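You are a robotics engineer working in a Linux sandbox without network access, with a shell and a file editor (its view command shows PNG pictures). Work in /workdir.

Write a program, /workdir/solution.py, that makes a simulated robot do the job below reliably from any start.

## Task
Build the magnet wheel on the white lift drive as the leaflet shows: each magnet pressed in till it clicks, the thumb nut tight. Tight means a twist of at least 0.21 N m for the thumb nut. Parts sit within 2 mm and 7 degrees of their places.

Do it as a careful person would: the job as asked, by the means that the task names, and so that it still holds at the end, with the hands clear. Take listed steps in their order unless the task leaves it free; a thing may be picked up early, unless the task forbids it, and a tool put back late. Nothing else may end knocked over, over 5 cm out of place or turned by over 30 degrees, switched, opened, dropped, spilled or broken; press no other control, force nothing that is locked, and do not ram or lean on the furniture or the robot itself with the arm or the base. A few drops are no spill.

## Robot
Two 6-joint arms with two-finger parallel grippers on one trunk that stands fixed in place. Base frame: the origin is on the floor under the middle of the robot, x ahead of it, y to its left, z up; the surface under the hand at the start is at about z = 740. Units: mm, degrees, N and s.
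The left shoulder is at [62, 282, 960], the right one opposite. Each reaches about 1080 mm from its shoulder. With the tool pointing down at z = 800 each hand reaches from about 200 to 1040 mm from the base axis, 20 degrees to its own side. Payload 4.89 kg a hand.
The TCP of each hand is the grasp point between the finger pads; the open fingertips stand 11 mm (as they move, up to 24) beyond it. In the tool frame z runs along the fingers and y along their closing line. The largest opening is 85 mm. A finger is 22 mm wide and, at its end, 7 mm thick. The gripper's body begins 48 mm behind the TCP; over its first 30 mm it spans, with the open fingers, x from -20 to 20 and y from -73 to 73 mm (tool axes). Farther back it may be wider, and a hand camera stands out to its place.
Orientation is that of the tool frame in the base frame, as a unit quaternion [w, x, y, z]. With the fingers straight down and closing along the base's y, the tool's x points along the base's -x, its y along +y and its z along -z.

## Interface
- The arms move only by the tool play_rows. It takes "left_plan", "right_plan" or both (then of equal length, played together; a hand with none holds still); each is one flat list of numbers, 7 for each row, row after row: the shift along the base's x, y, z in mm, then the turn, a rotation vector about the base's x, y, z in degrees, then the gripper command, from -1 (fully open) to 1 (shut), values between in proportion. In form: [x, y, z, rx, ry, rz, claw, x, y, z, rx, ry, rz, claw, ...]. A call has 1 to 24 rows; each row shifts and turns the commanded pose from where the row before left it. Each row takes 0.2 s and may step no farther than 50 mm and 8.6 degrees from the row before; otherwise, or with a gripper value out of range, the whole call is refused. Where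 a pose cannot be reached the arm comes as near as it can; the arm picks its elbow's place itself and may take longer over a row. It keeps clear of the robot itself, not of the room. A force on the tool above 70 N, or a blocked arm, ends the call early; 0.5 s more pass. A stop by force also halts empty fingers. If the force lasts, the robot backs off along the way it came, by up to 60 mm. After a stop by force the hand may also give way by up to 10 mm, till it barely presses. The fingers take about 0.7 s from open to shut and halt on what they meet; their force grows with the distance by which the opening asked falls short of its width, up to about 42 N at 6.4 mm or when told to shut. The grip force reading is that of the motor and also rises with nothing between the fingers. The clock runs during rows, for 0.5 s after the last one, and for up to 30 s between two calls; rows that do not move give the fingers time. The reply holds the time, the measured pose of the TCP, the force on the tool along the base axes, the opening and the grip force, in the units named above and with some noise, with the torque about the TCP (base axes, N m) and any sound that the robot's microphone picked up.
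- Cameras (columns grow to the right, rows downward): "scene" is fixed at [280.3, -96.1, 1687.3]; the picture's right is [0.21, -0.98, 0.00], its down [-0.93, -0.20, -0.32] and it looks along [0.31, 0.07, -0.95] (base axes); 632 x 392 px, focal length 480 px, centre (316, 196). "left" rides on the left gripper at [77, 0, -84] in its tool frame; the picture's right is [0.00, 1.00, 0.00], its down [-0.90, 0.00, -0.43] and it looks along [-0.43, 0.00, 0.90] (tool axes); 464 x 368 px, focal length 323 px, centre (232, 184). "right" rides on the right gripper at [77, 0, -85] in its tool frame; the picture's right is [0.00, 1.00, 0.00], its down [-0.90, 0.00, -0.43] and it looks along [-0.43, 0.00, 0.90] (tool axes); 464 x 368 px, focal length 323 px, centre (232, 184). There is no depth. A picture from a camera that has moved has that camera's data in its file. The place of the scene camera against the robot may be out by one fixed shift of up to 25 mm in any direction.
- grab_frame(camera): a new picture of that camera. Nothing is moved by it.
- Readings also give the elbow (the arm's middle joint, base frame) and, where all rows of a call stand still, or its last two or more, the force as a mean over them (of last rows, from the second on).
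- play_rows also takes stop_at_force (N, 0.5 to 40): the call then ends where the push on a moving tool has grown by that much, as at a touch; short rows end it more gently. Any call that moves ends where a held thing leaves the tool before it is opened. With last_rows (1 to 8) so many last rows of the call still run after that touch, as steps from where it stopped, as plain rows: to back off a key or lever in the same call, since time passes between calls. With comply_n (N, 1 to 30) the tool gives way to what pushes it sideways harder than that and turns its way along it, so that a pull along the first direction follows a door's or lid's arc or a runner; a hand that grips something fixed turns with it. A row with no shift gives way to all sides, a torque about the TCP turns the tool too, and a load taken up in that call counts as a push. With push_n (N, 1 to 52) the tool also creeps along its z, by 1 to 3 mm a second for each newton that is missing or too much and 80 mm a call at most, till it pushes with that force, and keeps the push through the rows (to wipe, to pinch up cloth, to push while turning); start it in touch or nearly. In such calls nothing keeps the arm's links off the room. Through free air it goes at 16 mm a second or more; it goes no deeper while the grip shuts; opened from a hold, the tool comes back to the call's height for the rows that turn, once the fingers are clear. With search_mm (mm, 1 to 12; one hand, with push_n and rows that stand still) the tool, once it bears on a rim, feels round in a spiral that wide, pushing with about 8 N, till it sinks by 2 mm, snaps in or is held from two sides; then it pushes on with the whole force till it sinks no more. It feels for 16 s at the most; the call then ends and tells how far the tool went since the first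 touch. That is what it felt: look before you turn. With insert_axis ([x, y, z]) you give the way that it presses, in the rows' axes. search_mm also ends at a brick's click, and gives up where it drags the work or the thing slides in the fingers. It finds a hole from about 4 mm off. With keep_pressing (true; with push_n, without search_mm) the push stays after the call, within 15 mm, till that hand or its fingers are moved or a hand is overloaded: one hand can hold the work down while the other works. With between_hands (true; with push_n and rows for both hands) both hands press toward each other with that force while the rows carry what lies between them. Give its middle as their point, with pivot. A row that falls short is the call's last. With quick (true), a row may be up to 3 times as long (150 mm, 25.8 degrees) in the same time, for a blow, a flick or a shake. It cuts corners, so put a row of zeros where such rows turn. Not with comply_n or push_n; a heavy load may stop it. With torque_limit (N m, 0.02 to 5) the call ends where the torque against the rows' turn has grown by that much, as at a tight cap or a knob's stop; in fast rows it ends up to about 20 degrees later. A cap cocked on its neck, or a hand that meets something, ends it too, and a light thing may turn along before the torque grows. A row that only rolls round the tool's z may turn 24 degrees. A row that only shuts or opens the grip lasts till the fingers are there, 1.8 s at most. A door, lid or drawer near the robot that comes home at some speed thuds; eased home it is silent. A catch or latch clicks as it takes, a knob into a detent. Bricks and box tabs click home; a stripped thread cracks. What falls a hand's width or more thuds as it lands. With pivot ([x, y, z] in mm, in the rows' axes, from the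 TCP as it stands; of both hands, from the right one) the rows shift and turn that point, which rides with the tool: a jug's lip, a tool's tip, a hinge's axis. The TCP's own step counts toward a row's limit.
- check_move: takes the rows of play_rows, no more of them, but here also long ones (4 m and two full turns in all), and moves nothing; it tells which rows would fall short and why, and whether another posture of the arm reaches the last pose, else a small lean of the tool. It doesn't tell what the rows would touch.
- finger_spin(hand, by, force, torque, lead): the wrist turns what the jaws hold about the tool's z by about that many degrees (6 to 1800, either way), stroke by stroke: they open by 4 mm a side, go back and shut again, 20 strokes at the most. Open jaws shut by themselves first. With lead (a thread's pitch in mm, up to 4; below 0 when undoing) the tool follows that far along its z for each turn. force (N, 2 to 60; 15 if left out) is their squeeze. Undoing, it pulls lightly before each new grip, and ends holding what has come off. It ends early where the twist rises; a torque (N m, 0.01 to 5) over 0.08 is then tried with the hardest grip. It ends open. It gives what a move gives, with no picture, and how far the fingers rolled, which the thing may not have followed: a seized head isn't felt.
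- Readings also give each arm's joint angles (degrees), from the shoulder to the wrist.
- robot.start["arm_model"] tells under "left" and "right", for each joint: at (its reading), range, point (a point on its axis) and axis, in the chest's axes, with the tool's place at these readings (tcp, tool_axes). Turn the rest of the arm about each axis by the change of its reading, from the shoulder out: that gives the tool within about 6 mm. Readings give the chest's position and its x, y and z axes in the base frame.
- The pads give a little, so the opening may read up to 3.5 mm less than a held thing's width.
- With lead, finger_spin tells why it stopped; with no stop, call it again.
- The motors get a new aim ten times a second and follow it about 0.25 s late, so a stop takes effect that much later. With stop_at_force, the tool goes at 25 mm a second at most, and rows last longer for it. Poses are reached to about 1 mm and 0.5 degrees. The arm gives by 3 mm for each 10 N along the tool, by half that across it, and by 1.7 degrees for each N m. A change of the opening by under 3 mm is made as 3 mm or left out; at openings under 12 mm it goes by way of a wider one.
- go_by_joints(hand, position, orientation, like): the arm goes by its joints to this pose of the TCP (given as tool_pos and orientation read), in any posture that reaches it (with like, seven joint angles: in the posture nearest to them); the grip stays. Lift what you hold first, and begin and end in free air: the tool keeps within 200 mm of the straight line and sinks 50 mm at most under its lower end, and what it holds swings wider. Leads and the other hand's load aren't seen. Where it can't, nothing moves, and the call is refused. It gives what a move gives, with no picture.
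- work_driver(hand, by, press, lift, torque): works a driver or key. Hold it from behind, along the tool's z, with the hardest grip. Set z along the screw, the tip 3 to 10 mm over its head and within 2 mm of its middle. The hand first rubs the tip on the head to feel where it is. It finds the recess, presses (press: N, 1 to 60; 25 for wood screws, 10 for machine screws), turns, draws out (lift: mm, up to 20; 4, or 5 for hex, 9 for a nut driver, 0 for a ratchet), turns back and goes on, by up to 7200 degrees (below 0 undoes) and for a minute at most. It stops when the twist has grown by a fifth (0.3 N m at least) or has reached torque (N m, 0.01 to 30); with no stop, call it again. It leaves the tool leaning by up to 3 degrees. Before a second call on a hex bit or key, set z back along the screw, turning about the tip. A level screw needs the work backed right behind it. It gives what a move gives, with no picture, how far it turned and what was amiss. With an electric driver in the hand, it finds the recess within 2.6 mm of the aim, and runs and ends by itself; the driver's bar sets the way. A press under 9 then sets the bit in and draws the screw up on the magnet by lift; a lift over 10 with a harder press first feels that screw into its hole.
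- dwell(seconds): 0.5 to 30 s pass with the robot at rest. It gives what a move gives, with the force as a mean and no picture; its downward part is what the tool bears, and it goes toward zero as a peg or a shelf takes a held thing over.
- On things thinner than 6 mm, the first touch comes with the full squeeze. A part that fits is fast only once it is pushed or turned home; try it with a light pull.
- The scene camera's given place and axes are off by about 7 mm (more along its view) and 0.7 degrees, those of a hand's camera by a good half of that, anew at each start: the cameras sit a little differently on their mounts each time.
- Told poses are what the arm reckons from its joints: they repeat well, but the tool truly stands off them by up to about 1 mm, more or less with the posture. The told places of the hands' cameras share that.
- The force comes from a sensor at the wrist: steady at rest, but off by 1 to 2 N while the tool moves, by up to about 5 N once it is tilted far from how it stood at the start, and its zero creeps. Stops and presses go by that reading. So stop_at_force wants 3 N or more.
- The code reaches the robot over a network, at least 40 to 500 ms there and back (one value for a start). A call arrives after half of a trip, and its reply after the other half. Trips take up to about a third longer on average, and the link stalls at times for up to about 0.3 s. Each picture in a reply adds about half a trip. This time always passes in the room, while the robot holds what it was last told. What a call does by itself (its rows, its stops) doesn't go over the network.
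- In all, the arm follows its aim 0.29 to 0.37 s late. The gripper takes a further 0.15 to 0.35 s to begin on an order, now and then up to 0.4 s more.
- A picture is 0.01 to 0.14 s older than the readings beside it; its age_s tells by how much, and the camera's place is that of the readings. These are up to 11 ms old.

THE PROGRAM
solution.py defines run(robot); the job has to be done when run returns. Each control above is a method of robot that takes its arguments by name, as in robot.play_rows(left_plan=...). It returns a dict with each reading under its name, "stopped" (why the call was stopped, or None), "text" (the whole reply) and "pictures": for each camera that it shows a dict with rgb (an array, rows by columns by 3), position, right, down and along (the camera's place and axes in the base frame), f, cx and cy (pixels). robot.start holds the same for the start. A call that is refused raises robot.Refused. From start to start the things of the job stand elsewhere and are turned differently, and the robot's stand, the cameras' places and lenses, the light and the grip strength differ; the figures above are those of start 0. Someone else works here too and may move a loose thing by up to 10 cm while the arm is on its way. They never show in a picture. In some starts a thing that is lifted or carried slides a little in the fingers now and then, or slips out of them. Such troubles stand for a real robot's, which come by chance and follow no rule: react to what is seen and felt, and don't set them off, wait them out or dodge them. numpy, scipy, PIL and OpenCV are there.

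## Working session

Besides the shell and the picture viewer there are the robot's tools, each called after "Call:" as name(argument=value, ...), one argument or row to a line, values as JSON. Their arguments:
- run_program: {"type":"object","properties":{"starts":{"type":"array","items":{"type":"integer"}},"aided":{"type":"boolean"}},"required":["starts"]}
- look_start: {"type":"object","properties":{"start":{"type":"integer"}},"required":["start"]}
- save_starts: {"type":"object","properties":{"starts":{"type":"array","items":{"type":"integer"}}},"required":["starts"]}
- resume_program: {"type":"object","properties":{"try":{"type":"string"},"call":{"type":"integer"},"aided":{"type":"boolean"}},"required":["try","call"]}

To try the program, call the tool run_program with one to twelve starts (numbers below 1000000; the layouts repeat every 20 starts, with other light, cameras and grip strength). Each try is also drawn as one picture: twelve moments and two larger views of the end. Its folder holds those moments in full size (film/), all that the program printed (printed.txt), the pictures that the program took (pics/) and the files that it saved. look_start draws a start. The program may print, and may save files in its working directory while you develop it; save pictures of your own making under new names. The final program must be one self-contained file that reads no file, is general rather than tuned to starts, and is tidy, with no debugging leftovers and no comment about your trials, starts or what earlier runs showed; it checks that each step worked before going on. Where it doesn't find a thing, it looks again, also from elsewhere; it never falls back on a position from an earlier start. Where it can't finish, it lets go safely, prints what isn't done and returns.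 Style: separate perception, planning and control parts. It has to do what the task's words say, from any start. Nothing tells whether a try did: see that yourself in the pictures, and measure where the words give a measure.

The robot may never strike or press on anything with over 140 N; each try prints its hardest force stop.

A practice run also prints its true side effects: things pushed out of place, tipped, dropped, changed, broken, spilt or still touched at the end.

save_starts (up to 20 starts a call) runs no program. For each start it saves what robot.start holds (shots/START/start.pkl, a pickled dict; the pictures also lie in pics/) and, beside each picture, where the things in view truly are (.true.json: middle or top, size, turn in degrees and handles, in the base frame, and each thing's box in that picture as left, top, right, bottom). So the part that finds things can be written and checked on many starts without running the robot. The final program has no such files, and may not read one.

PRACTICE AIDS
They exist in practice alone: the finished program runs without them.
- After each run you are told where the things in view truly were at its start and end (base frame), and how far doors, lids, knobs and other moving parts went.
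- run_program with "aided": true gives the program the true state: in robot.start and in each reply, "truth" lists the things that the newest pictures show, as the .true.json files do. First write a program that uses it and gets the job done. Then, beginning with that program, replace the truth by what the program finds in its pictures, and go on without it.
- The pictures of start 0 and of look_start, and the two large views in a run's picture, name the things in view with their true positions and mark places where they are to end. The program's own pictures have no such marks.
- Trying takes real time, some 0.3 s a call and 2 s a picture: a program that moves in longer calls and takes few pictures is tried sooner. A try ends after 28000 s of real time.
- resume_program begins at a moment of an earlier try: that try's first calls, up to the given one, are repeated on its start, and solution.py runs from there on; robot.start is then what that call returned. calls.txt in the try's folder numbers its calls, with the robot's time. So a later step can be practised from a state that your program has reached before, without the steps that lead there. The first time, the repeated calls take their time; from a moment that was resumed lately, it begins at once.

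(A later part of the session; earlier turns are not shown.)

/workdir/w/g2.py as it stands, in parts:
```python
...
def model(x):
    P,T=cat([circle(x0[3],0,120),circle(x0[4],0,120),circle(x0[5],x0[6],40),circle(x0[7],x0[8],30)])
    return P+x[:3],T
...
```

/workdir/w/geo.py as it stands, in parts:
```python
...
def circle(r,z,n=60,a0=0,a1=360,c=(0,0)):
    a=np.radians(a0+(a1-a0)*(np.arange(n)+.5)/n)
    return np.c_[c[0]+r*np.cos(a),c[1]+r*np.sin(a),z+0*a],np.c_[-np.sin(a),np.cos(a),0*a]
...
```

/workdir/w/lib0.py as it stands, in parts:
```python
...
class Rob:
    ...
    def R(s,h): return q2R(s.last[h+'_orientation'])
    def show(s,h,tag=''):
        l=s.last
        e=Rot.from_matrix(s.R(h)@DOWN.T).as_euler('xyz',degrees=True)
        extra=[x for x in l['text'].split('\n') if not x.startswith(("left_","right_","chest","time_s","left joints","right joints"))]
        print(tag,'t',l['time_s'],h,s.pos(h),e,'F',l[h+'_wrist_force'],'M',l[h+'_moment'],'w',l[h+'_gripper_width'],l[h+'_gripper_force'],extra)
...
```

```bash
mkdir -p /workdir/src; cd /workdir/src; cat > a_geometry.py <<'E'
"""Builds the magnet wheel on the lift drive: hub, six arms, six magnets, clamp disc, thumb nut.

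The file has four parts: geometry (poses and the shapes of the kit), perception (finding and
measuring those shapes in hand-camera pictures), control (moving one hand) and planning (the
leaflet's steps, each with its check). Units are mm, degrees and N, in the robot's base frame.
"""
import math
from dataclasses import dataclass, replace
from typing import Callable

import cv2
import numpy as np
from scipy.spatial.transform import Rotation


# ======================================================================================
# Geometry
# ======================================================================================

def rotation(vector):
    """The matrix of a rotation vector given in degrees."""
    return cv2.Rodrigues(np.radians(np.asarray(vector, float)))[0]


def rotation_vector(matrix):
    return Rotation.from_matrix(matrix).as_rotvec(degrees=True)


def wrap(angle, period=360.0):
    """The equivalent of an angle that is nearest to zero."""
    return (angle + period / 2) % period - period / 2


def up(height):
    return np.array([0.0, 0.0, height])


class Pose:
    """A rigid placement: rotation R and position p."""

    def __init__(self, R=np.eye(3), p=(0, 0, 0)):
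        self.R = np.array(R, float)
        self.p = np.array(p, float)

    @staticmethod
    def level(p, yaw=0.0):
        return Pose(rotation(up(yaw)), p)

    def __matmul__(self, other):
        return Pose(self.R @ other.R, self.R @ other.p + self.p)

    def inverse(self):
        return Pose(self.R.T, -self.R.T @ self.p)

    def apply(self, points):
        return np.asarray(points, float) @ self.R.T + self.p

    def shifted(self, shift):
        return Pose(self.R, self.p + shift)

    def at_height(self, z):
        return Pose(self.R, (self.p[0], self.p[1], z))

    def nudged(self, step):
        """This pose shifted by step[:3] and turned by step[3:], both in its own axes."""
        return self @ Pose(rotation(step[3:6]), step[:3])

    @property
    def yaw(self):
        """The heading of the y axis less a quarter turn: 0 for a hand in its home turn."""
        return math.degrees(math.atan2(-self.R[0, 1], self.R[1, 1]))

    @property
    def tilt(self):
        return math.degrees(math.acos(min(1.0, abs(self.R[2, 2]))))


def gap(a, b):
    """The level distance between two poses."""
    return float(np.linalg.norm((a.p - b.p)[:2]))


FINGERS_DOWN = Pose(np.diag([-1.0, 1.0, -1.0]))


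def hand_pose(p, yaw=0.0):
    return Pose.level(p, yaw) @ FINGERS_DOWN


def fingertip_reach(opening):
    """How far the fingertips stand beyond the TCP at an opening."""
    return float(np.interp(opening, (0, 14, 30, 42, 50, 65, 85), (23.5, 23.7, 23.0, 21.7, 20.5, 17.3, 10.4)))


# An outline is an array with one row for each sample of a top edge: its place (3), its direction
# (3, with the material on the left) and the height of the wall under it.

def line(start, end, wall, z=0.0, spacing=1.4, margin=1.0):
    start, end = np.array([*start, z]), np.array([*end, z])
    length = np.linalg.norm(end - start)
    direction = (end - start) / length
    along = np.linspace(margin, length - margin, max(2, round((length - 2 * margin) / spacing)))
    return np.array([[*(start + s * direction), *direction, wall] for s in along])


def path(corners, wall, **options):
    return np.vstack([line(a, b, wall, **options) for a, b in zip(corners, corners[1:])])


def arc(radius, wall, z=0.0, start=0.0, end=360.0, count=36):
    """Counter-clockwise it bounds a disc, clockwise a hole."""
    a = np.radians(start + (end - start) * (np.arange(count) + 0.5) / count)
    way, ones = np.sign(end - start), np.ones(count)
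    return np.column_stack([radius * np.cos(a), radius * np.sin(a), z * ones,
                            -way * np.sin(a), way * np.cos(a), 0 * ones, wall * ones])


def hole(radius, wall, **options):
    return arc(radius, wall, start=360.0, end=0.0, **options)


def placed(outline, pose):
    return np.column_stack([pose.apply(outline[:, :3]), outline[:, 3:6] @ pose.R.T, outline[:, 6]])


def repeated(outline, count):
    return np.vstack([placed(outline, Pose.level((0, 0, 0), 360 / count * k)) for k in range(count)])


def green(hue, saturation, value):
    return (hue > 85) & (hue < 170) & (saturation > 0.3)


def orange(hue, saturation, value):
    return (hue > 8) & (hue < 32) & (saturation > 0.5)


def red(hue, saturation, value):
    return ((hue < 12) | (hue > 335)) & (saturation > 0.42)


def pale(hue, saturation, value):
    return (saturation < 0.3) & (value > 0.25)


def grey(hue, saturation, value):
    return (saturation < 0.38) & (value > 0.1)


def black(hue, saturation, value):
    return (saturation < 0.45) & (value < 0.45)


@dataclass(frozen=True, eq=False)
class Shape:
    """A part as it lies right side up. Its frame has the origin on the top face and z up."""
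    name: str
    outline: np.ndarray
    face: np.ndarray            # points of the top face ...
    colour: Callable            # ... and the test that their colour passes
    height: float
    period: float               # it looks the same after this turn; 0 if it is round
    width: float = 0.0          # between the fingers
    bite: float = 0.0           # how far under the top face the fingertips go
    grip_x: float = 0.0         # where along its x axis it is held


TABLE_Z = 740.0
TRAY_FLOOR = 4.0                # above the table

# The drive's origin is on the spindle, level with the top of the black ring.
RING_HEIGHT = 33.7              # above the table
PLATE_Z, FLANGE_Z, HEX_Z, STUD_Z = -3.7, -3.2, 11.0, 31.1
SOCKET_RADIUS = 68.0            # from the spindle to the middle of a magnet

RING = Shape("lift drive", np.vstack([arc(72.85, 3.7, count=120), hole(62.9, 3.7, count=120)]),
             arc(68, 0)[:, :3], black, RING_HEIGHT, 0)
SPINDLE = np.vstack([arc(12.0, 0.5, z=FLANGE_Z), arc(3.0, 0.0, z=STUD_Z, count=24)])
HOUSING = path([(86, -98), (86, 86), (-86, 86), (-86, -98), (86, -98)], 30, z=PLATE_Z, spacing=5, margin=14)

HUB = Shape("wheel hub",
            repeated(np.vstack([path([(25, -13.5), (25, -3.37), (15.15, -5.83), (15.15, 5.83),
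                                      (25, 3.37), (25, 13.5)], 12),
                                line((6.07, 3.5), (6.07, -3.5), 15)]), 6),
            np.vstack([arc(11, 0, count=12), arc(22, 0, count=6)])[:, :3],
            orange, 15.0, 60, width=50.0, bite=10.0)

# An arm's origin is the middle of its socket; the dovetail points along -x.
ARM = Shape("wheel arm",
            np.vstack([path([(-7.8, 7), (-42.6, 7), (-42.6, 3.3), (-52.73, 5.78), (-52.73, -5.78),
                             (-42.6, -3.3), (-42.6, -7), (-7.8, -7)], 12),
                       arc(10.47, 12, start=-132, end=132), hole(6.5, 9, count=30)]),
            np.vstack([line((-52, 0), (-8, 0), 0, spacing=4), arc(8.5, 0, count=6)])[:, :3],
            green, 12.0, 360, width=14.0, bite=9.0, grip_x=-27.5)

MAGNET = Shape("pot magnet", np.vstack([arc(6.2, 15), arc(4.5, 0, count=24)]),
               arc(3, 0, count=8)[:, :3], grey, 15.0, 0, width=13.0, bite=7.0)

DISC = Shape("clamp disc", np.vstack([arc(21.85, 10, count=72), hole(4.28, 10, count=24)]),
             arc(13, 0, count=12)[:, :3], pale, 10.0, 0, width=43.0, bite=7.0)

NUT = Shape("thumb nut", np.vstack([arc(14.7, 14), arc(5.3, 0, count=24), hole(3.95, 14, count=24)]),
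            arc(10, 0, count=12)[:, :3], red, 14.0, 0, width=30.0, bite=10.0)


E
cat > b_perception.py <<'E'
# ======================================================================================
# Perception
# ======================================================================================

class View:
    """A hand camera's picture, with the camera's pose and the hand that is in its way."""

    def __init__(self, picture, tool, opening, mount):
        self.rgb = np.ascontiguousarray(picture["rgb"])
        self.smooth = cv2.GaussianBlur(self.rgb.astype(np.float32), (0, 0), 0.6)
        axes = np.column_stack([picture["right"], picture["down"], picture["along"]])
        self.told = Pose(Rotation.from_matrix(axes).as_matrix(), picture["position"])
        self.camera = self.told @ mount
        self.focal = picture["f"]
        self.centre = np.array([picture["cx"], picture["cy"]]) - 0.5
        self.tool = tool
        self.opening = opening

    def pixels(self, points):
        """Where points given in the camera's axes show."""
        return points[..., :2] / np.maximum(points[..., 2:], 1.0) * self.focal + self.centre

    def project(self, points):
        return self.pixels(self.camera.inverse().apply(points))

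    def on_plane(self, pixels, z):
        """The points at height z that show at these pixels."""
        flat = (np.asarray(pixels, float) - self.centre) / self.focal
        rays = np.column_stack([flat, np.ones(len(flat))]) @ self.camera.R.T
        return self.camera.p + rays * (z - self.camera.p[2]) / np.minimum(rays[:, 2:], -0.3)

    def in_frame(self, pixels, margin=0.0):
        rows, columns = self.rgb.shape[:2]
        return np.all((pixels >= margin) & (pixels <= np.array([columns, rows]) - 1 - margin), axis=-1)

    def behind_fingers(self, points):
        """Which points the fingers hide: their lines of sight cross a pad, a finger or a knuckle."""
        half, tip = self.opening / 2, fingertip_reach(self.opening)
        boxes = (((-12, half - 0.8, tip - 39), (12, half + 8.5, tip + 1)),
                 ((-9, half + 6, tip - 45), (9, half + 16, tip - 5)),
                 ((-21, half - 1.5, tip - 80), (21, half + 45, tip - 36)))
        to_tool = self.tool.inverse()
        eye, ends = to_tool.apply(self.camera.p), to_tool.apply(points)
        hidden = np.zeros(len(points), bool)
        for side in ((1, 1, 1), (1, -1, 1)):
            rays = (ends - eye) * side + 1e-9
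            for low, high in boxes:
                a, b = (low - eye * side) / rays, (high - eye * side) / rays
                hidden |= np.minimum(a, b).max(axis=1) < np.minimum(np.maximum(a, b).min(axis=1), 1.0)
        return hidden

    def sample(self, image, pixels, interpolation=cv2.INTER_LINEAR):
        return cv2.remap(image, pixels.astype(np.float32), None, interpolation)

    def share(self, points, colour):
        """The share of the points in sight that have a colour; None if too few are in sight."""
        pixels = self.project(points)
        seen = self.in_frame(pixels) & ~self.behind_fingers(points)
        if seen.mean() < 0.4:
            return None
        return float(has_colour(self.sample(self.smooth, pixels[seen][None]), colour).mean())


def has_colour(image, colour):
    return colour(*cv2.split(cv2.cvtColor(image.astype(np.float32) / 255, cv2.COLOR_RGB2HSV)))


def find_edges(view, camera, outline, reach):
    """Looks across each sample of a placed outline for the picture's edge, up to reach pixels off.

    Gives the edge points, their normals, which samples should show and which were found. An edge
    whose wall shows as a thin strip is left out, since the strip's two borders would be confused.
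    """
    to_camera = camera.inverse()
    points = to_camera.apply(outline[:, :3])
    pixels = view.pixels(points)
    along = view.pixels(points + 0.1 * outline[:, 3:6] @ to_camera.R.T) - pixels
    outward = np.column_stack([-along[:, 1], along[:, 0]]) / (np.linalg.norm(along, axis=1)[:, None] + 1e-9)
    foot = view.pixels(points - outline[:, 6:] * to_camera.R[:, 2])
    strip = np.sum((foot - pixels) * outward, axis=1)
    due = ((strip < 0.3) | (strip > reach + 2)) & view.in_frame(pixels, reach + 2)
    due &= ~view.behind_fingers(outline[:, :3])

    steps = np.arange(-reach - 1, reach + 1.01, 0.5)
    profile = view.sample(view.smooth, pixels[:, None] + steps[:, None] * outward[:, None], cv2.INTER_CUBIC)
    slope = np.linalg.norm(profile[:, 2:] - profile[:, :-2], axis=2)
    before, middle, after = slope[:, :-2], slope[:, 1:-1], slope[:, 2:]
    steps = steps[2:-2]
    merit = middle * np.exp(-0.5 * (steps / reach) ** 2) * ((middle >= before) & (middle >= after))
    best = np.arange(len(outline)), merit.argmax(axis=1)
    curvature = np.minimum(before[best] - 2 * middle[best] + after[best], -1e-6)
    offset = steps[best[1]] + np.clip(0.25 * (before[best] - after[best]) / curvature, -0.5, 0.5)
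    return pixels + offset[:, None] * outward, outward, due, due & (merit[best] > 5.0)


def fit_edges(views, outline, model, spread, reaches):
    """Adjusts a model's parameters till the outline lies on the pictures' edges.

    model(x, view) gives the poses of the camera and of the outline; spread tells how far each
    parameter may be from zero. Gives the parameters and the share of the outline that is matched.
    """
    spread = np.array(spread, float)
    x = np.zeros(len(spread))
    free = np.flatnonzero(spread)
    for reach in reaches:
        sightings = []
        for view in views:
            camera, pose = model(x, view)
            sightings.append(find_edges(view, camera, placed(outline, pose), reach))

        def misses(values):
            parts = []
            for view, (edge, outward, _, found) in zip(views, sightings):
                camera, pose = model(values, view)
                pixels = view.pixels((camera.inverse() @ pose).apply(outline[found, :3]))
                parts.append(np.sum((pixels - edge[found]) * outward[found], axis=1))
            return np.concatenate(parts)

        miss = misses(x)
        if len(miss) < 8:
            return x, 0.0
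        slopes = np.column_stack([(misses(x + 0.01 * np.eye(len(x))[k]) - miss) / 0.01 for k in free])
        step, scale = np.zeros(len(free)), max(0.3, reach / 4 - 0.2)
        for _ in range(8):
            weight = 1 / (scale ** 2 + (miss + slopes @ step) ** 2) / 4
            normal = slopes.T @ (weight[:, None] * slopes) + np.diag(spread[free] ** -2)
            step = np.linalg.solve(normal, -slopes.T @ (weight * miss) - x[free] / spread[free] ** 2)
        x[free] += step
    due = sum(int(sighting[2].sum()) for sighting in sightings)
    matched = np.sum(np.abs(miss + slopes @ step) < 0.75)
    return x, float(matched / max(due, 0.25 * len(outline) * len(views)))


@dataclass
class Sighting:
    pose: Pose
    support: float              # the share of the outline that the picture bears out


def refine(views, shape, guess, rise=0.0, lean=0.0, reaches=(4, 3, 2, 2)):
    """Fits a shape's pose near a guess; its height may change by about rise, its tilt by lean."""
    spread = (3, 3, rise, lean, lean, 8 if shape.period else 0)
    x, support = fit_edges(views, shape.outline, lambda x, view: (view.camera, guess.nudged(x)), spread, reaches)
    return Sighting(guess.nudged(x), support)


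def candidates(view, shape, z, near=None, radius=30.0, yaws=None, limit=12):
    """Rough level poses at height z where a shape's edges and colour show, the best first."""
    size = float(np.abs(shape.outline[:, :2]).max()) * 1.05
    if near is None:
        rows, columns = view.rgb.shape[:2]
        corners = view.on_plane([(0, 0), (columns, 0), (0, rows), (columns, rows)], z)[:, :2]
        low, high = corners.min(axis=0), corners.max(axis=0)
    else:
        low, high = near[:2] - radius - size, near[:2] + radius + size
    step = max(0.5, 1.15 * (view.camera.p[2] - z) / view.focal)
    xs, ys = np.meshgrid(np.arange(low[0], high[0], step), np.arange(low[1], high[1], step))
    pixels = view.project(np.dstack([xs, ys, np.full_like(xs, z)]))
    flat = view.sample(view.smooth, pixels)
    seen = view.in_frame(pixels, 3)
    tone = cv2.GaussianBlur(np.sqrt(flat), (0, 0), 0.8)
    gx, gy = np.gradient(tone, axis=1), np.gradient(tone, axis=0)
    strength = np.sum(gx * gx + gy * gy, axis=2) + 0.04
    layers = [np.sum(gx * gx - gy * gy, axis=2) / strength, np.sum(2 * gx * gy, axis=2) / strength,
              has_colour(flat, shape.colour)]
    layers = [(layer * seen).astype(np.float32) for layer in layers]

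    half = math.ceil(1.2 * size / step) + 1

    def mean_over(layer, points, weights):
        kernel = np.zeros((2 * half + 1, 2 * half + 1), np.float32)
        cells = np.rint(points[:, :2] / step).astype(int) + half
        np.add.at(kernel, (cells[:, 1], cells[:, 0]), weights / len(points))
        return cv2.filter2D(layer, -1, kernel, borderType=cv2.BORDER_CONSTANT)

    if yaws is None or not shape.period:
        yaws = np.arange(0, shape.period or 1, 5.0)
    best, best_yaw = np.zeros(xs.shape), np.zeros(xs.shape)
    for yaw in yaws:
        turn = Pose.level((0, 0, 0), yaw)
        outline = placed(shape.outline, turn)
        doubled = 2 * np.arctan2(outline[:, 3], -outline[:, 4])
        edges = mean_over(layers[0], outline, np.cos(doubled)) + mean_over(layers[1], outline, np.sin(doubled))
        score = edges * np.clip(mean_over(layers[2], turn.apply(shape.face), 1.0) / 0.7, 0, 1)
        best_yaw[score > best] = yaw
        best = np.maximum(best, score)
    if near is not None:
        best[np.hypot(xs - near[0], ys - near[1]) > radius] = 0
    poses = []
    while len(poses) < limit and best.max() > 0.3:
        peak = np.unravel_index(best.argmax(), best.shape)
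        poses.append(Pose.level((xs[peak], ys[peak], z), best_yaw[peak]))
        best[np.hypot(xs - xs[peak], ys - ys[peak]) < 5] = 0
    return poses


def detect(view, shape, z, rise=0.0, enough=0.55, **options):
    """All parts of a shape that show with their top at about height z, the clearest first."""
    fits = [refine([view], shape, guess, rise) for guess in candidates(view, shape, z, **options)]
    found = []
    for fit in sorted(fits, key=lambda fit: -fit.support):
        if fit.support >= enough and all(gap(fit.pose, other.pose) > 12 for other in found):
            found.append(fit)
    return found


def calibrate(views, guess):
    """From views of the drive: how the camera sits on its mount, and where the spindle is.

    The ring's height is taken as known; it ties the camera to the fingertips.
    """
    mount, drive = Pose(), guess
    for outline, reaches in ((RING.outline, (14, 10, 6, 4)), (np.vstack([RING.outline, SPINDLE]), (3, 2, 2))):
        x, support = fit_edges(views, outline,
                               lambda x, view: (view.told @ mount.nudged(x), drive.shifted((x[6], x[7], 0))),
                               (5, 5, 8, 0.6, 0.6, 0.6, 20, 20), reaches)
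        mount, drive = mount.nudged(x), drive.shifted((x[6], x[7], 0))
    return mount, Sighting(drive, support)


def drive_heading(views, spindle):
    """The drive's turn, from the edges of its housing. The flats of the hex are square to its x."""
    def fit(yaw, reaches):
        x, support = fit_edges(views, HOUSING,
                               lambda x, view: (view.camera, Pose.level(spindle.p, yaw + x[0])), (5,), reaches)
        return Sighting(Pose.level(spindle.p, yaw + x[0]), support)

    rough = max((fit(yaw, (4,)) for yaw in range(0, 360, 3)), key=lambda sighting: sighting.support)
    return fit(rough.pose.yaw, (4, 3, 2))


E
cd ../w; cat > off.py <<'E'
import sys,pickle,glob,time,json
exec(open('/workdir/src/a_geometry.py').read()+open('/workdir/src/b_perception.py').read())
from PIL import Image
np.set_printoptions(precision=2,suppress=True,linewidth=200)
def toolpose(l,h):
    q=l[h+'_orientation']; return Pose(Rotation.from_quat([*q[1:],q[0]]).as_matrix(),l[h+'_tool_pos'])
def oldview(f,h,mount=Pose()):
    p,l,_=pickle.load(open(f,'rb')); return View(p,toolpose(l,h),l[h+'_gripper_width'],mount)
def draw(v,items,sc=2,crop=None):
    im=cv2.resize(v.rgb,None,fx=sc,fy=sc,interpolation=cv2.INTER_CUBIC)
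    for o,pose in items:
        o=placed(o,pose); e,n,due,found=find_edges(v,v.camera,o,2); uv=v.project(o[:,:3])
        good=found&(np.linalg.norm(e-uv,axis=1)<.75)
        for u,d,g in zip((uv+.5)*sc-.5,due,good):
            cv2.circle(im,(int(u[0]*16),int(u[1]*16)),12,(255,0,255) if g else (255,255,0) if d else (0,200,255),-1,cv2.LINE_AA,4)
    if crop: im=im[crop[1]*sc:crop[3]*sc,crop[0]*sc:crop[2]*sc]
    return im
def save(ims,cols,f='/workdir/w/m1.png'):
    ims=list(ims)
    H=max(i.shape[0] for i in ims);W=max(i.shape[1] for i in ims)
    ims=[np.pad(i,((0,H-i.shape[0]),(0,W-i.shape[1]),(0,0))) for i in ims]
    while len(ims)%cols: ims.append(ims[0]*0)
    Image.fromarray(np.vstack([np.hstack(ims[i:i+cols]) for i in range(0,len(ims),cols)])).save(f)
def ps(p): return f'({p.p[0]:.2f},{p.p[1]:.2f},{p.p[2]:.2f}|{p.yaw:.2f} t{p.tilt:.1f})'
E
cat > t1.py <<'E'
from off import *
V=[oldview(f'../runs/004_start0/dv{k}.pkl','left') for k in (0,1,2,5,8,11)]
t=time.time(); d=detect(V[0],RING,773.7,rise=10); print([(ps(s.pose),s.support) for s in d],time.time()-t)
m,s=calibrate(V,d[0].pose.at_height(773.7)); print(m.p,rotation_vector(m.R),ps(s.pose),s.support,time.time()-t)
for v in V: v.camera=v.told@m
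h=drive_heading([V[0],V[2],V[4]],s.pose); print(ps(h.pose),h.support,time.time()-t)
ims=[draw(V[0],[(RING.outline,h.pose),(HOUSING,h.pose),(SPINDLE,h.pose)])]
for k in (0,2,6):
    v=oldview(f'../runs/004_start0/av{k}.pkl','left',m); t=time.time(); d=detect(v,ARM,756,rise=1); print([(ps(s.pose),round(s.support,2)) for s in d],time.time()-t)
ims.append(draw(v,[(ARM.outline,s.pose) for s in d]))
mr=Pose().nudged(np.load('mr.npy')+[0,0,-2,0,0,0])
for f in ('004_start0/hv2','004_start0/hv8','003_start0/mag0','003_start0/nut0'):
    v=oldview(f'../runs/{f}.pkl','right',mr); it=[]
    for sh in (HUB,DISC,NUT,MAGNET):
        t=time.time(); d=detect(v,sh,744+sh.height,rise=1); print(sh.name,[(ps(s.pose),round(s.support,2)) for s in d],round(time.time()-t,2)); it+=[(sh.outline,s.pose) for s in d]
    if '003' in f: ims.append(draw(v,it))
save(ims,2)
E
python3 t1.py
```

```text
[] 0.23321175575256348Traceback (most recent call last):
  File "/workdir/w/t1.py", line 4, in <module>
    m,s=calibrate(V,d[0].pose.at_height(773.7)); print(m.p,rotation_vector(m.R),ps(s.pose),s.support,time.time()-t)
                    ~^^^
IndexError: list index out of range
```

View /workdir/w/m1.png

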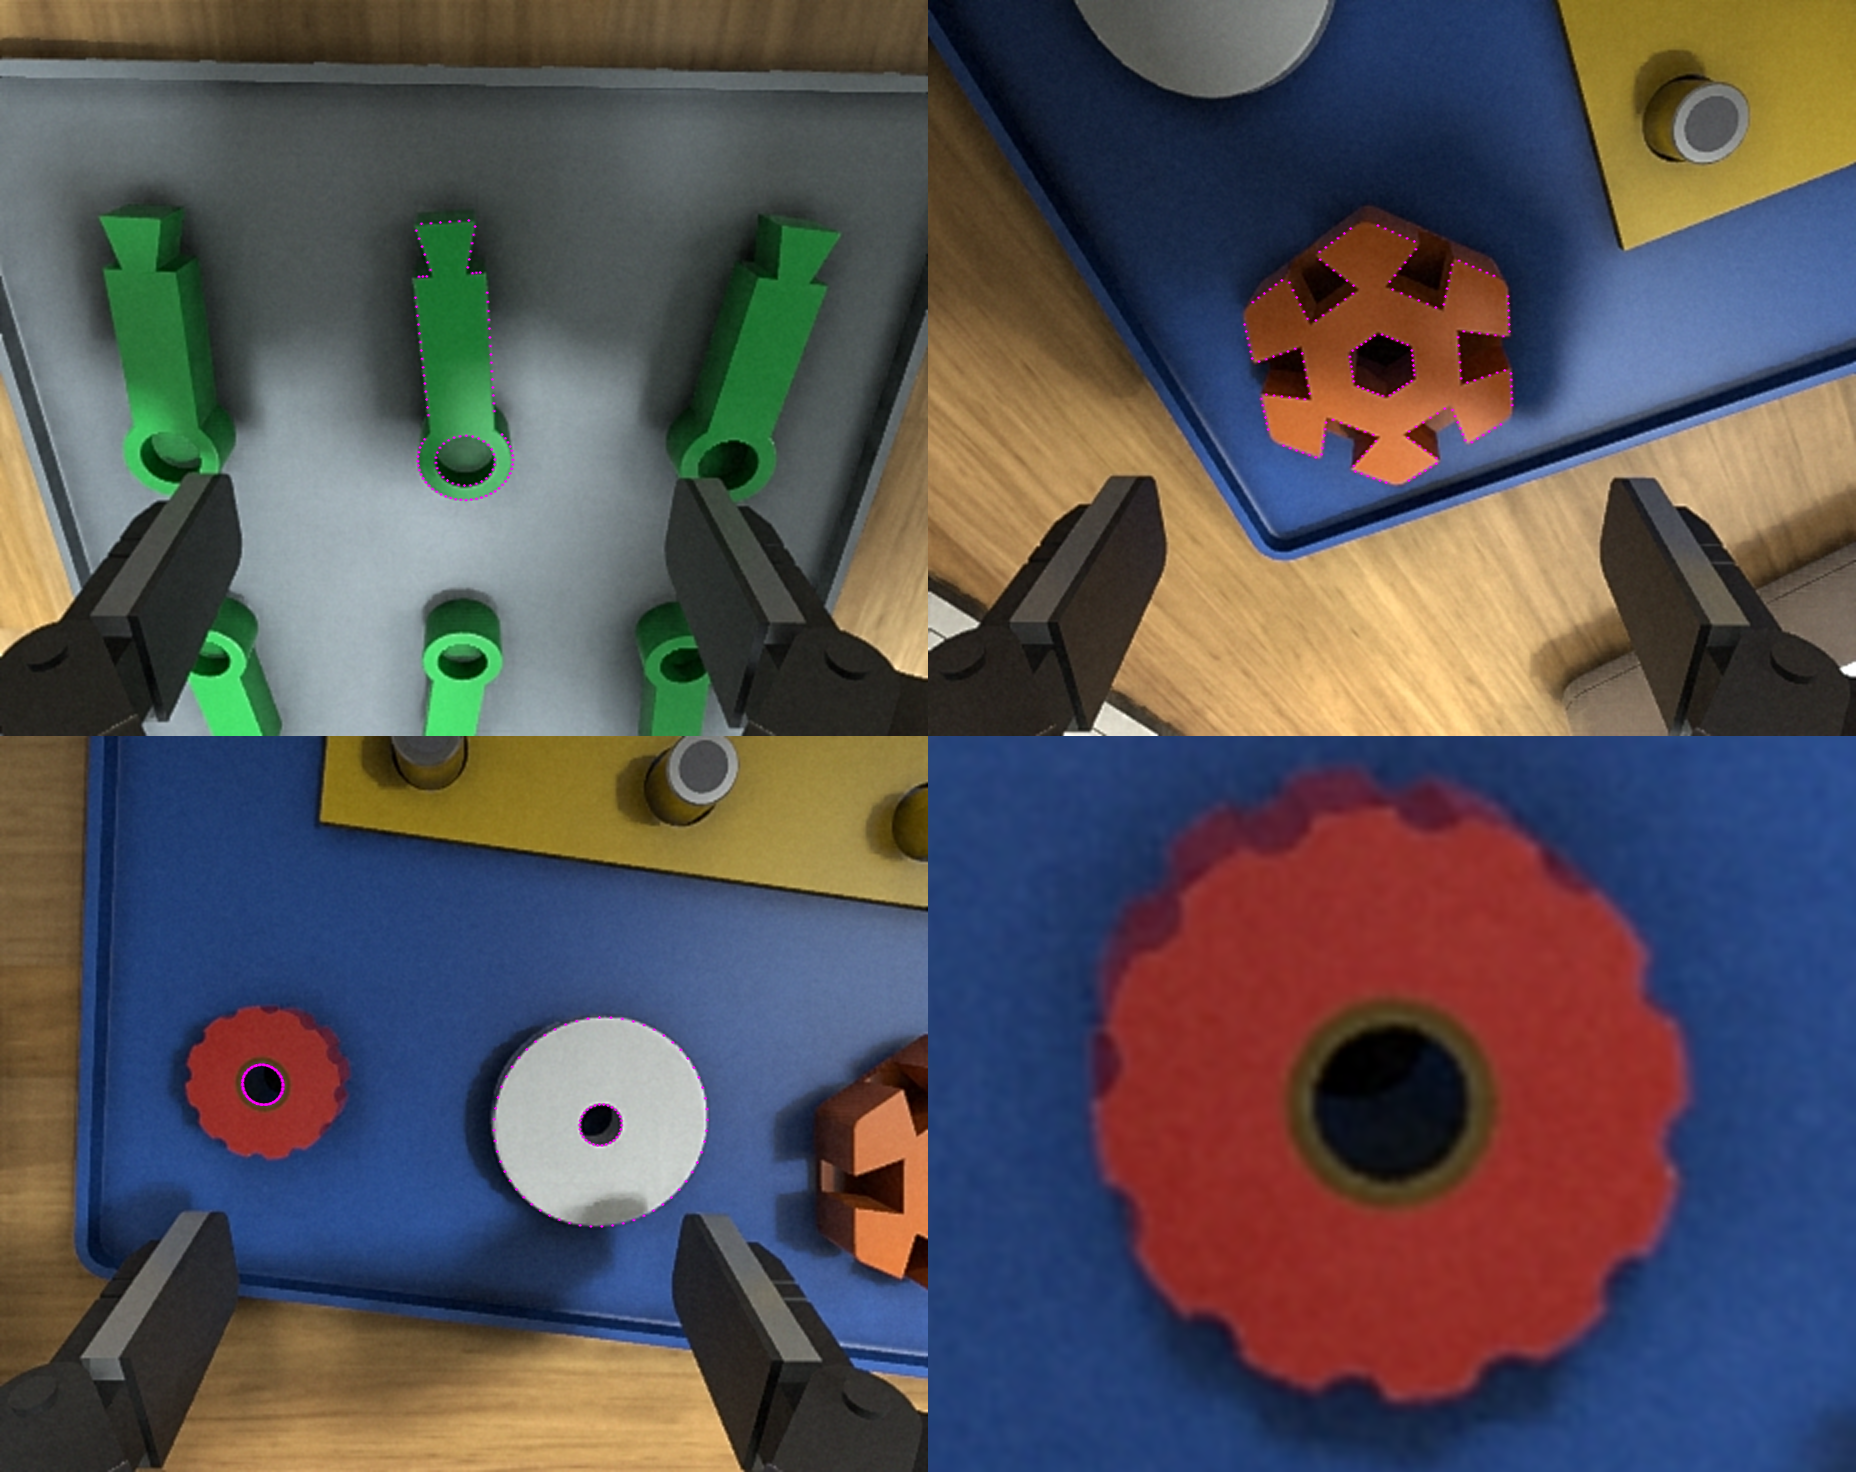

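```bash
cd /workdir/src; python3 - <<'E'
s=open('b_perception.py').read()
a=s.index('def calibrate('); b=s.index('def drive_heading')
s=s[:a]+'''def find_ring(view, near=None):
    """The drive's ring as a camera sees it whose place may be off by a centimetre; or None."""
    heights = TABLE_Z + RING_HEIGHT + np.arange(-15, 16, 3)
    fits = [fit for z in heights for fit in detect(view, RING, z, rise=5, near=near, radius=120, limit=1)]
    return max(fits, key=lambda fit: fit.support, default=None)


def calibrate(views, rings, ring_z):
    """From views of the drive at several turns: how the camera sits, and where the spindle is.

    The ring's height is taken as known; it ties the camera to the fingertips.
    """
    equations = np.vstack([np.column_stack([view.told.R, -np.eye(3)[:, :2]]) for view in views])
    rough = np.linalg.lstsq(equations, np.concatenate([up(ring_z) - ring.p for ring in rings]), rcond=None)[0]
    mount, spindle = Pose(p=rough[:3]), Pose(p=(*rough[3:], ring_z))
    x, support = fit_edges(views, np.vstack([RING.outline, SPINDLE]),
                           lambda x, view: (view.told @ mount.nudged(x), spindle.shifted((x[6], x[7], 0))),
                           (5, 5, 5, 0.6, 0.6, 0.6, 5, 5), (6, 4, 3, 2, 2))
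    return mount.nudged(x), Sighting(spindle.shifted((x[6], x[7], 0)), support)


'''+s[b:]
open('b_perception.py','w').write(s)
s=open('../w/t1.py').read().split('\n')
s[2]="t=time.time(); d=[find_ring(v) for v in V]; print([(ps(s.pose),round(s.support,2)) for s in d],time.time()-t)"
s[3]=s[3].replace("d[0].pose.at_height(773.7)","[s.pose for s in d],773.7")
open('../w/t1.py','w').write('\n'.join(s))
E
cd ../w; rm m1.png; python3 t1.py
```

```text
[('(572.96,17.82,765.13|-0.00 t0.0)', 0.99), ('(573.08,17.86,765.35|-0.00 t0.0)', 1.0), ('(572.55,21.73,764.91|-0.00 t0.0)', 0.99), ('(569.18,23.14,765.19|-0.00 t0.0)', 0.97), ('(570.14,15.30,765.22|-0.00 t0.0)', 0.98), ('(566.46,17.08,765.22|-0.00 t0.0)', 0.99)] 9.012675046920776
[ 2.18  0.37 -9.16] [-0.02 -0.16 -0.42] (569.59,19.33,773.70|-0.00 t0.0) 0.9649837133550488 9.06034779548645
(569.59,19.33,773.70|97.06 t0.0) 0.37337662337662336 9.307499408721924
[('(602.50,228.26,755.62|94.94 t0.0)', 1.0), ('(667.27,228.17,755.28|87.96 t0.0)', 1.0), ('(544.50,228.44,755.88|83.95 t0.0)', 1.0)] 3.204815626144409
[('(544.53,228.53,755.56|83.78 t0.0)', 1.0), ('(602.49,290.61,755.69|-96.48 t0.0)', 1.0), ('(602.70,228.30,755.72|94.88 t0.0)', 0.99), ('(667.49,228.37,755.12|88.01 t0.0)', 0.98), ('(665.85,180.82,754.97|-92.12 t0.0)', 0.56)] 2.8170835971832275
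[('(602.29,228.34,756.05|94.77 t0.0)', 1.0), ('(667.10,227.93,754.84|87.88 t0.0)', 0.99), ('(544.01,228.19,755.17|83.77 t0.0)', 0.99), ('(665.35,180.71,754.85|-92.19 t0.0)', 0.57)] 2.5756008625030518
wheel hub [('(663.66,-175.58,758.33|36.66 t0.0)', 1.0)] 0.42
clamp disc [] 0.1
thumb nut [] 0.09
pot magnet [('(593.22,-186.50,757.39|-0.00 t0.0)', 0.97)] 0.11
wheel hub [] 0.25
clamp disc [('(653.87,-251.01,753.60|-0.00 t0.0)', 1.0)] 0.05
thumb nut [('(644.95,-317.87,759.47|-0.00 t0.0)', 0.87)] 0.04
pot magnet [('(587.04,-236.20,758.06|-0.00 t0.0)', 1.0)] 0.05
wheel hub [('(663.61,-175.94,759.10|36.78 t0.0)', 1.0)] 0.39
clamp disc [('(653.56,-251.09,754.30|-0.00 t0.0)', 0.99)] 0.09
thumb nut [] 0.08
pot magnet [('(541.93,-230.72,758.55|-0.00 t0.0)', 0.91), ('(535.45,-280.39,758.65|-0.00 t0.0)', 0.74), ('(580.83,-286.03,759.13|-0.00 t0.0)', 0.72), ('(547.88,-181.20,759.44|-0.00 t0.0)', 0.63), ('(586.10,-236.00,760.00|-0.00 t0.0)', 0.6), ('(593.23,-187.29,759.41|-0.00 t0.0)', 0.6), ('(648.91,-250.32,758.61|-0.00 t0.0)', 0.59)] 0.11
wheel hub [('(663.68,-175.83,758.88|36.80 t0.0)', 1.0)] 0.39
clamp disc [('(654.01,-251.14,753.78|-0.00 t0.0)', 1.0)] 0.09
thumb nut [('(644.90,-318.25,758.86|-0.00 t0.0)', 0.84)] 0.09
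pot magnet [('(587.39,-236.33,758.02|-0.00 t0.0)', 1.0), ('(581.09,-286.00,759.56|-0.00 t0.0)', 0.6)] 0.1
```

View /workdir/w/m1.png

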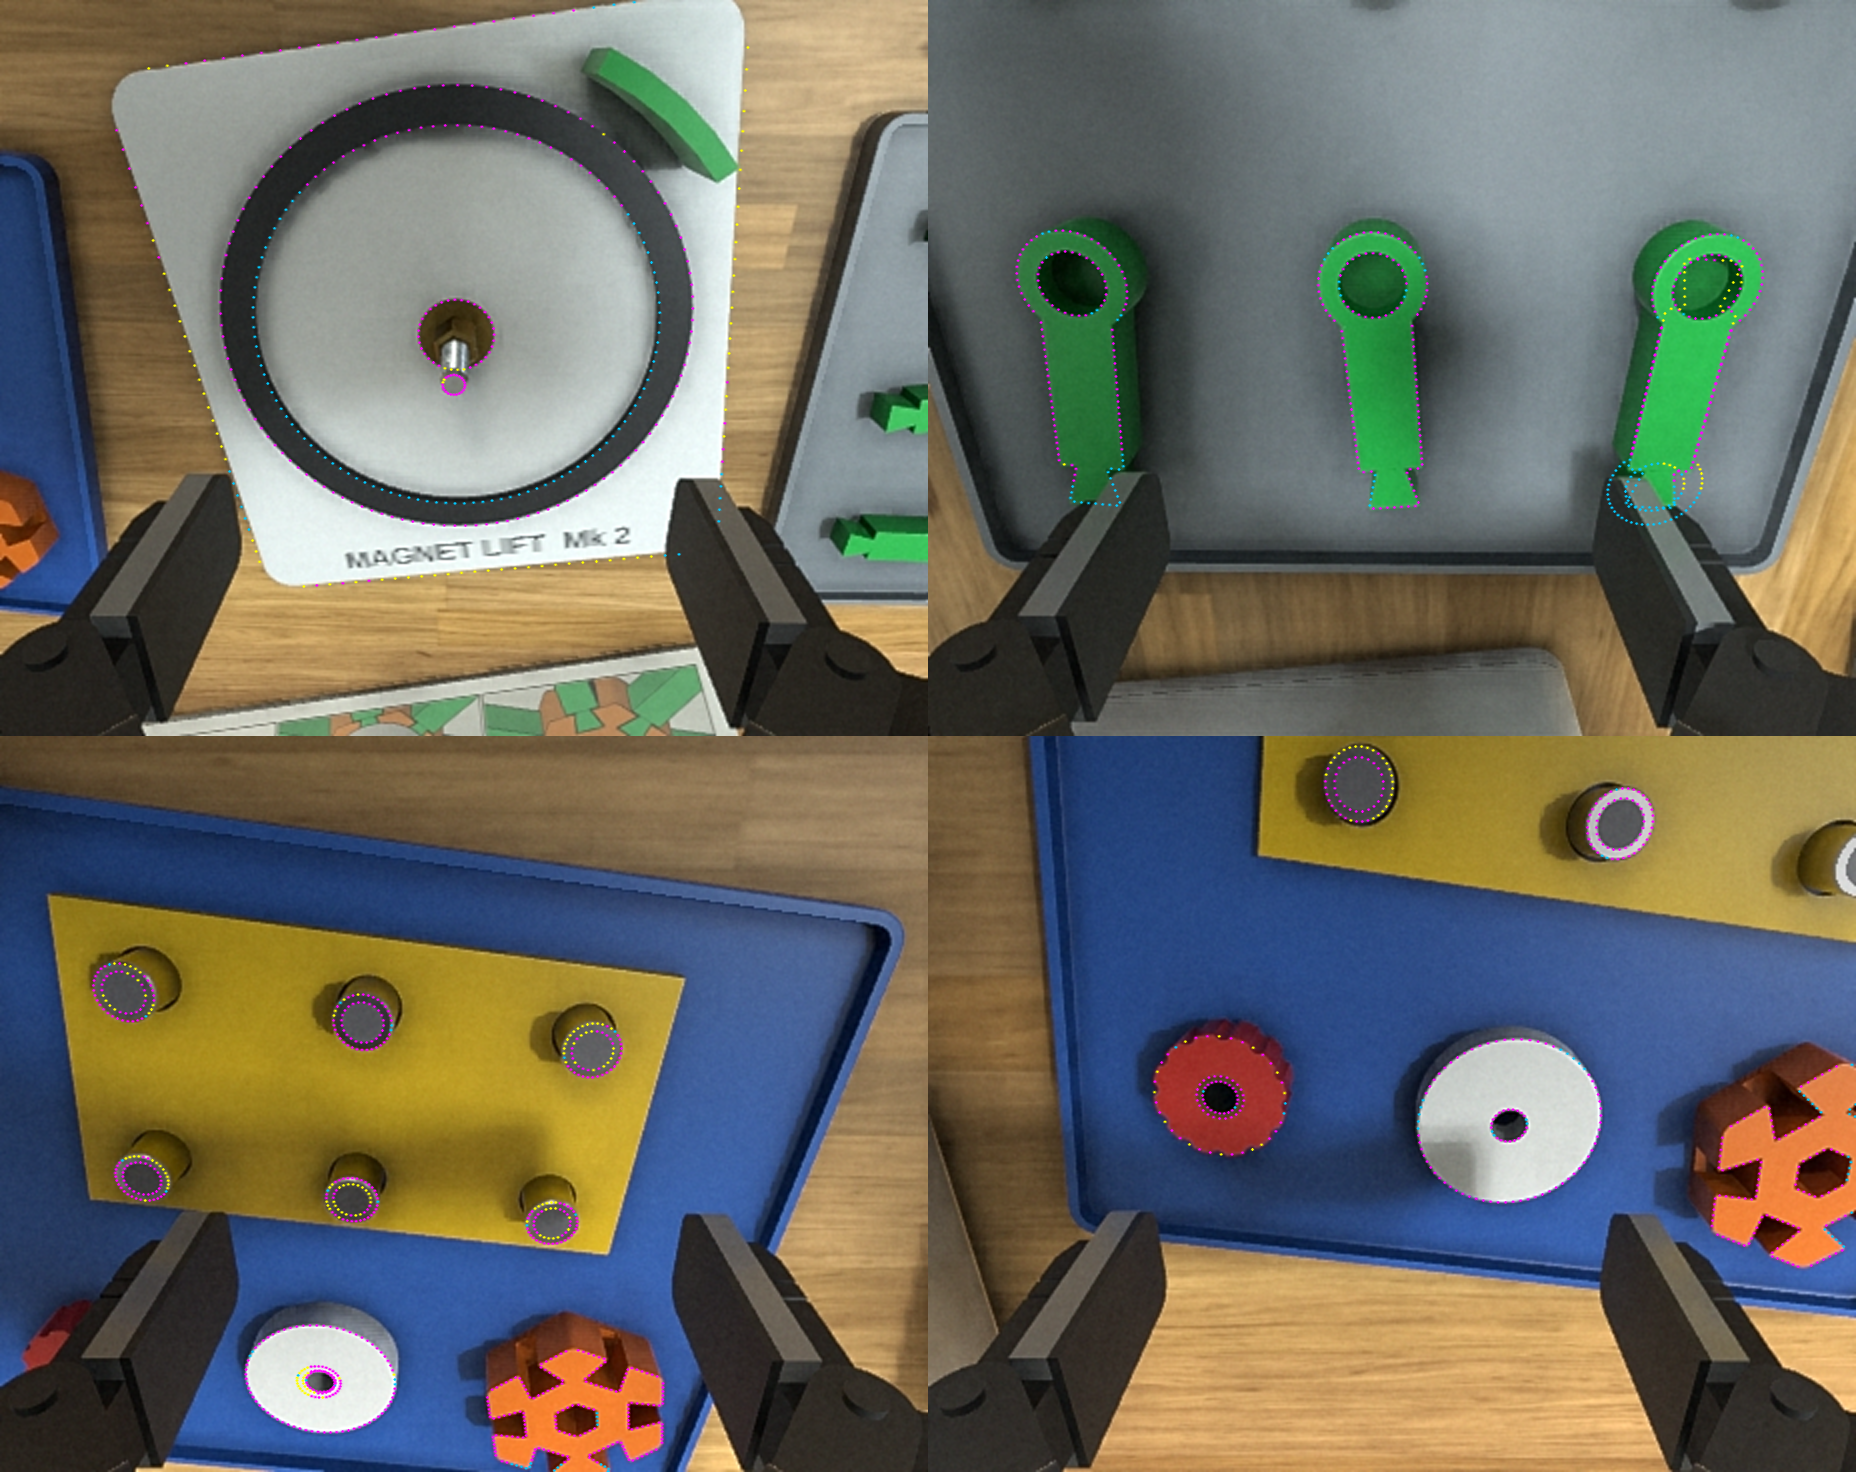

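```bash
cd /workdir/w; cat > t2.py <<'E'
from off import *
m=Pose().nudged(np.array([2.18,0.37,-9.16,-0.02,-0.16,-0.42]))
V=[oldview(f'../runs/004_start0/dv{k}.pkl','left',m) for k in (0,2,4,8,10)]
for h in (84,84.5,85,85.5,86):
    H=path([(h, -h-12), (h, h), (-h, h), (-h, -h-12), (h, -h-12)], 30, z=PLATE_Z, spacing=5, margin=14)
    print(h,fit_edges(V,H,lambda x,v:(v.camera,Pose.level((569.59,19.33,773.7),97.5+x[0])),(5,),(4,3,2)))
mr=Pose().nudged(np.load('mr.npy')+[0,0,-2,0,0,0])
ims=[]
for f,P in (('003_start0/mag0',[(541.9,-230.7),(535.4,-280.4),(580.8,-286),(547.9,-181.2),(586.6,-236)]),('003_start0/mag1',[(541.9,-230.7),(535.4,-280.4),(586.6,-236)]),('003_start0/nut0',[(586.6,-236),(580.8,-286)])):
    v=oldview(f'../runs/{f}.pkl','right',mr)
    for p in P:
        u=v.project(np.array([[*p,755]]))[0]
        ims.append(cv2.resize(cv2.getRectSubPix(v.rgb,(56,56),(float(u[0]),float(u[1]))),None,fx=5,fy=5,interpolation=cv2.INTER_CUBIC))
save(ims,5)
E
python3 t2.py
```

```text
84 (array([1.38]), 0.2796116504854369)
84.5 (array([0.66]), 0.34942084942084944)
85 (array([-0.28]), 0.599609375)
85.5 (array([-0.2]), 0.8762088974854932)
86 (array([-0.29]), 0.396484375)
```

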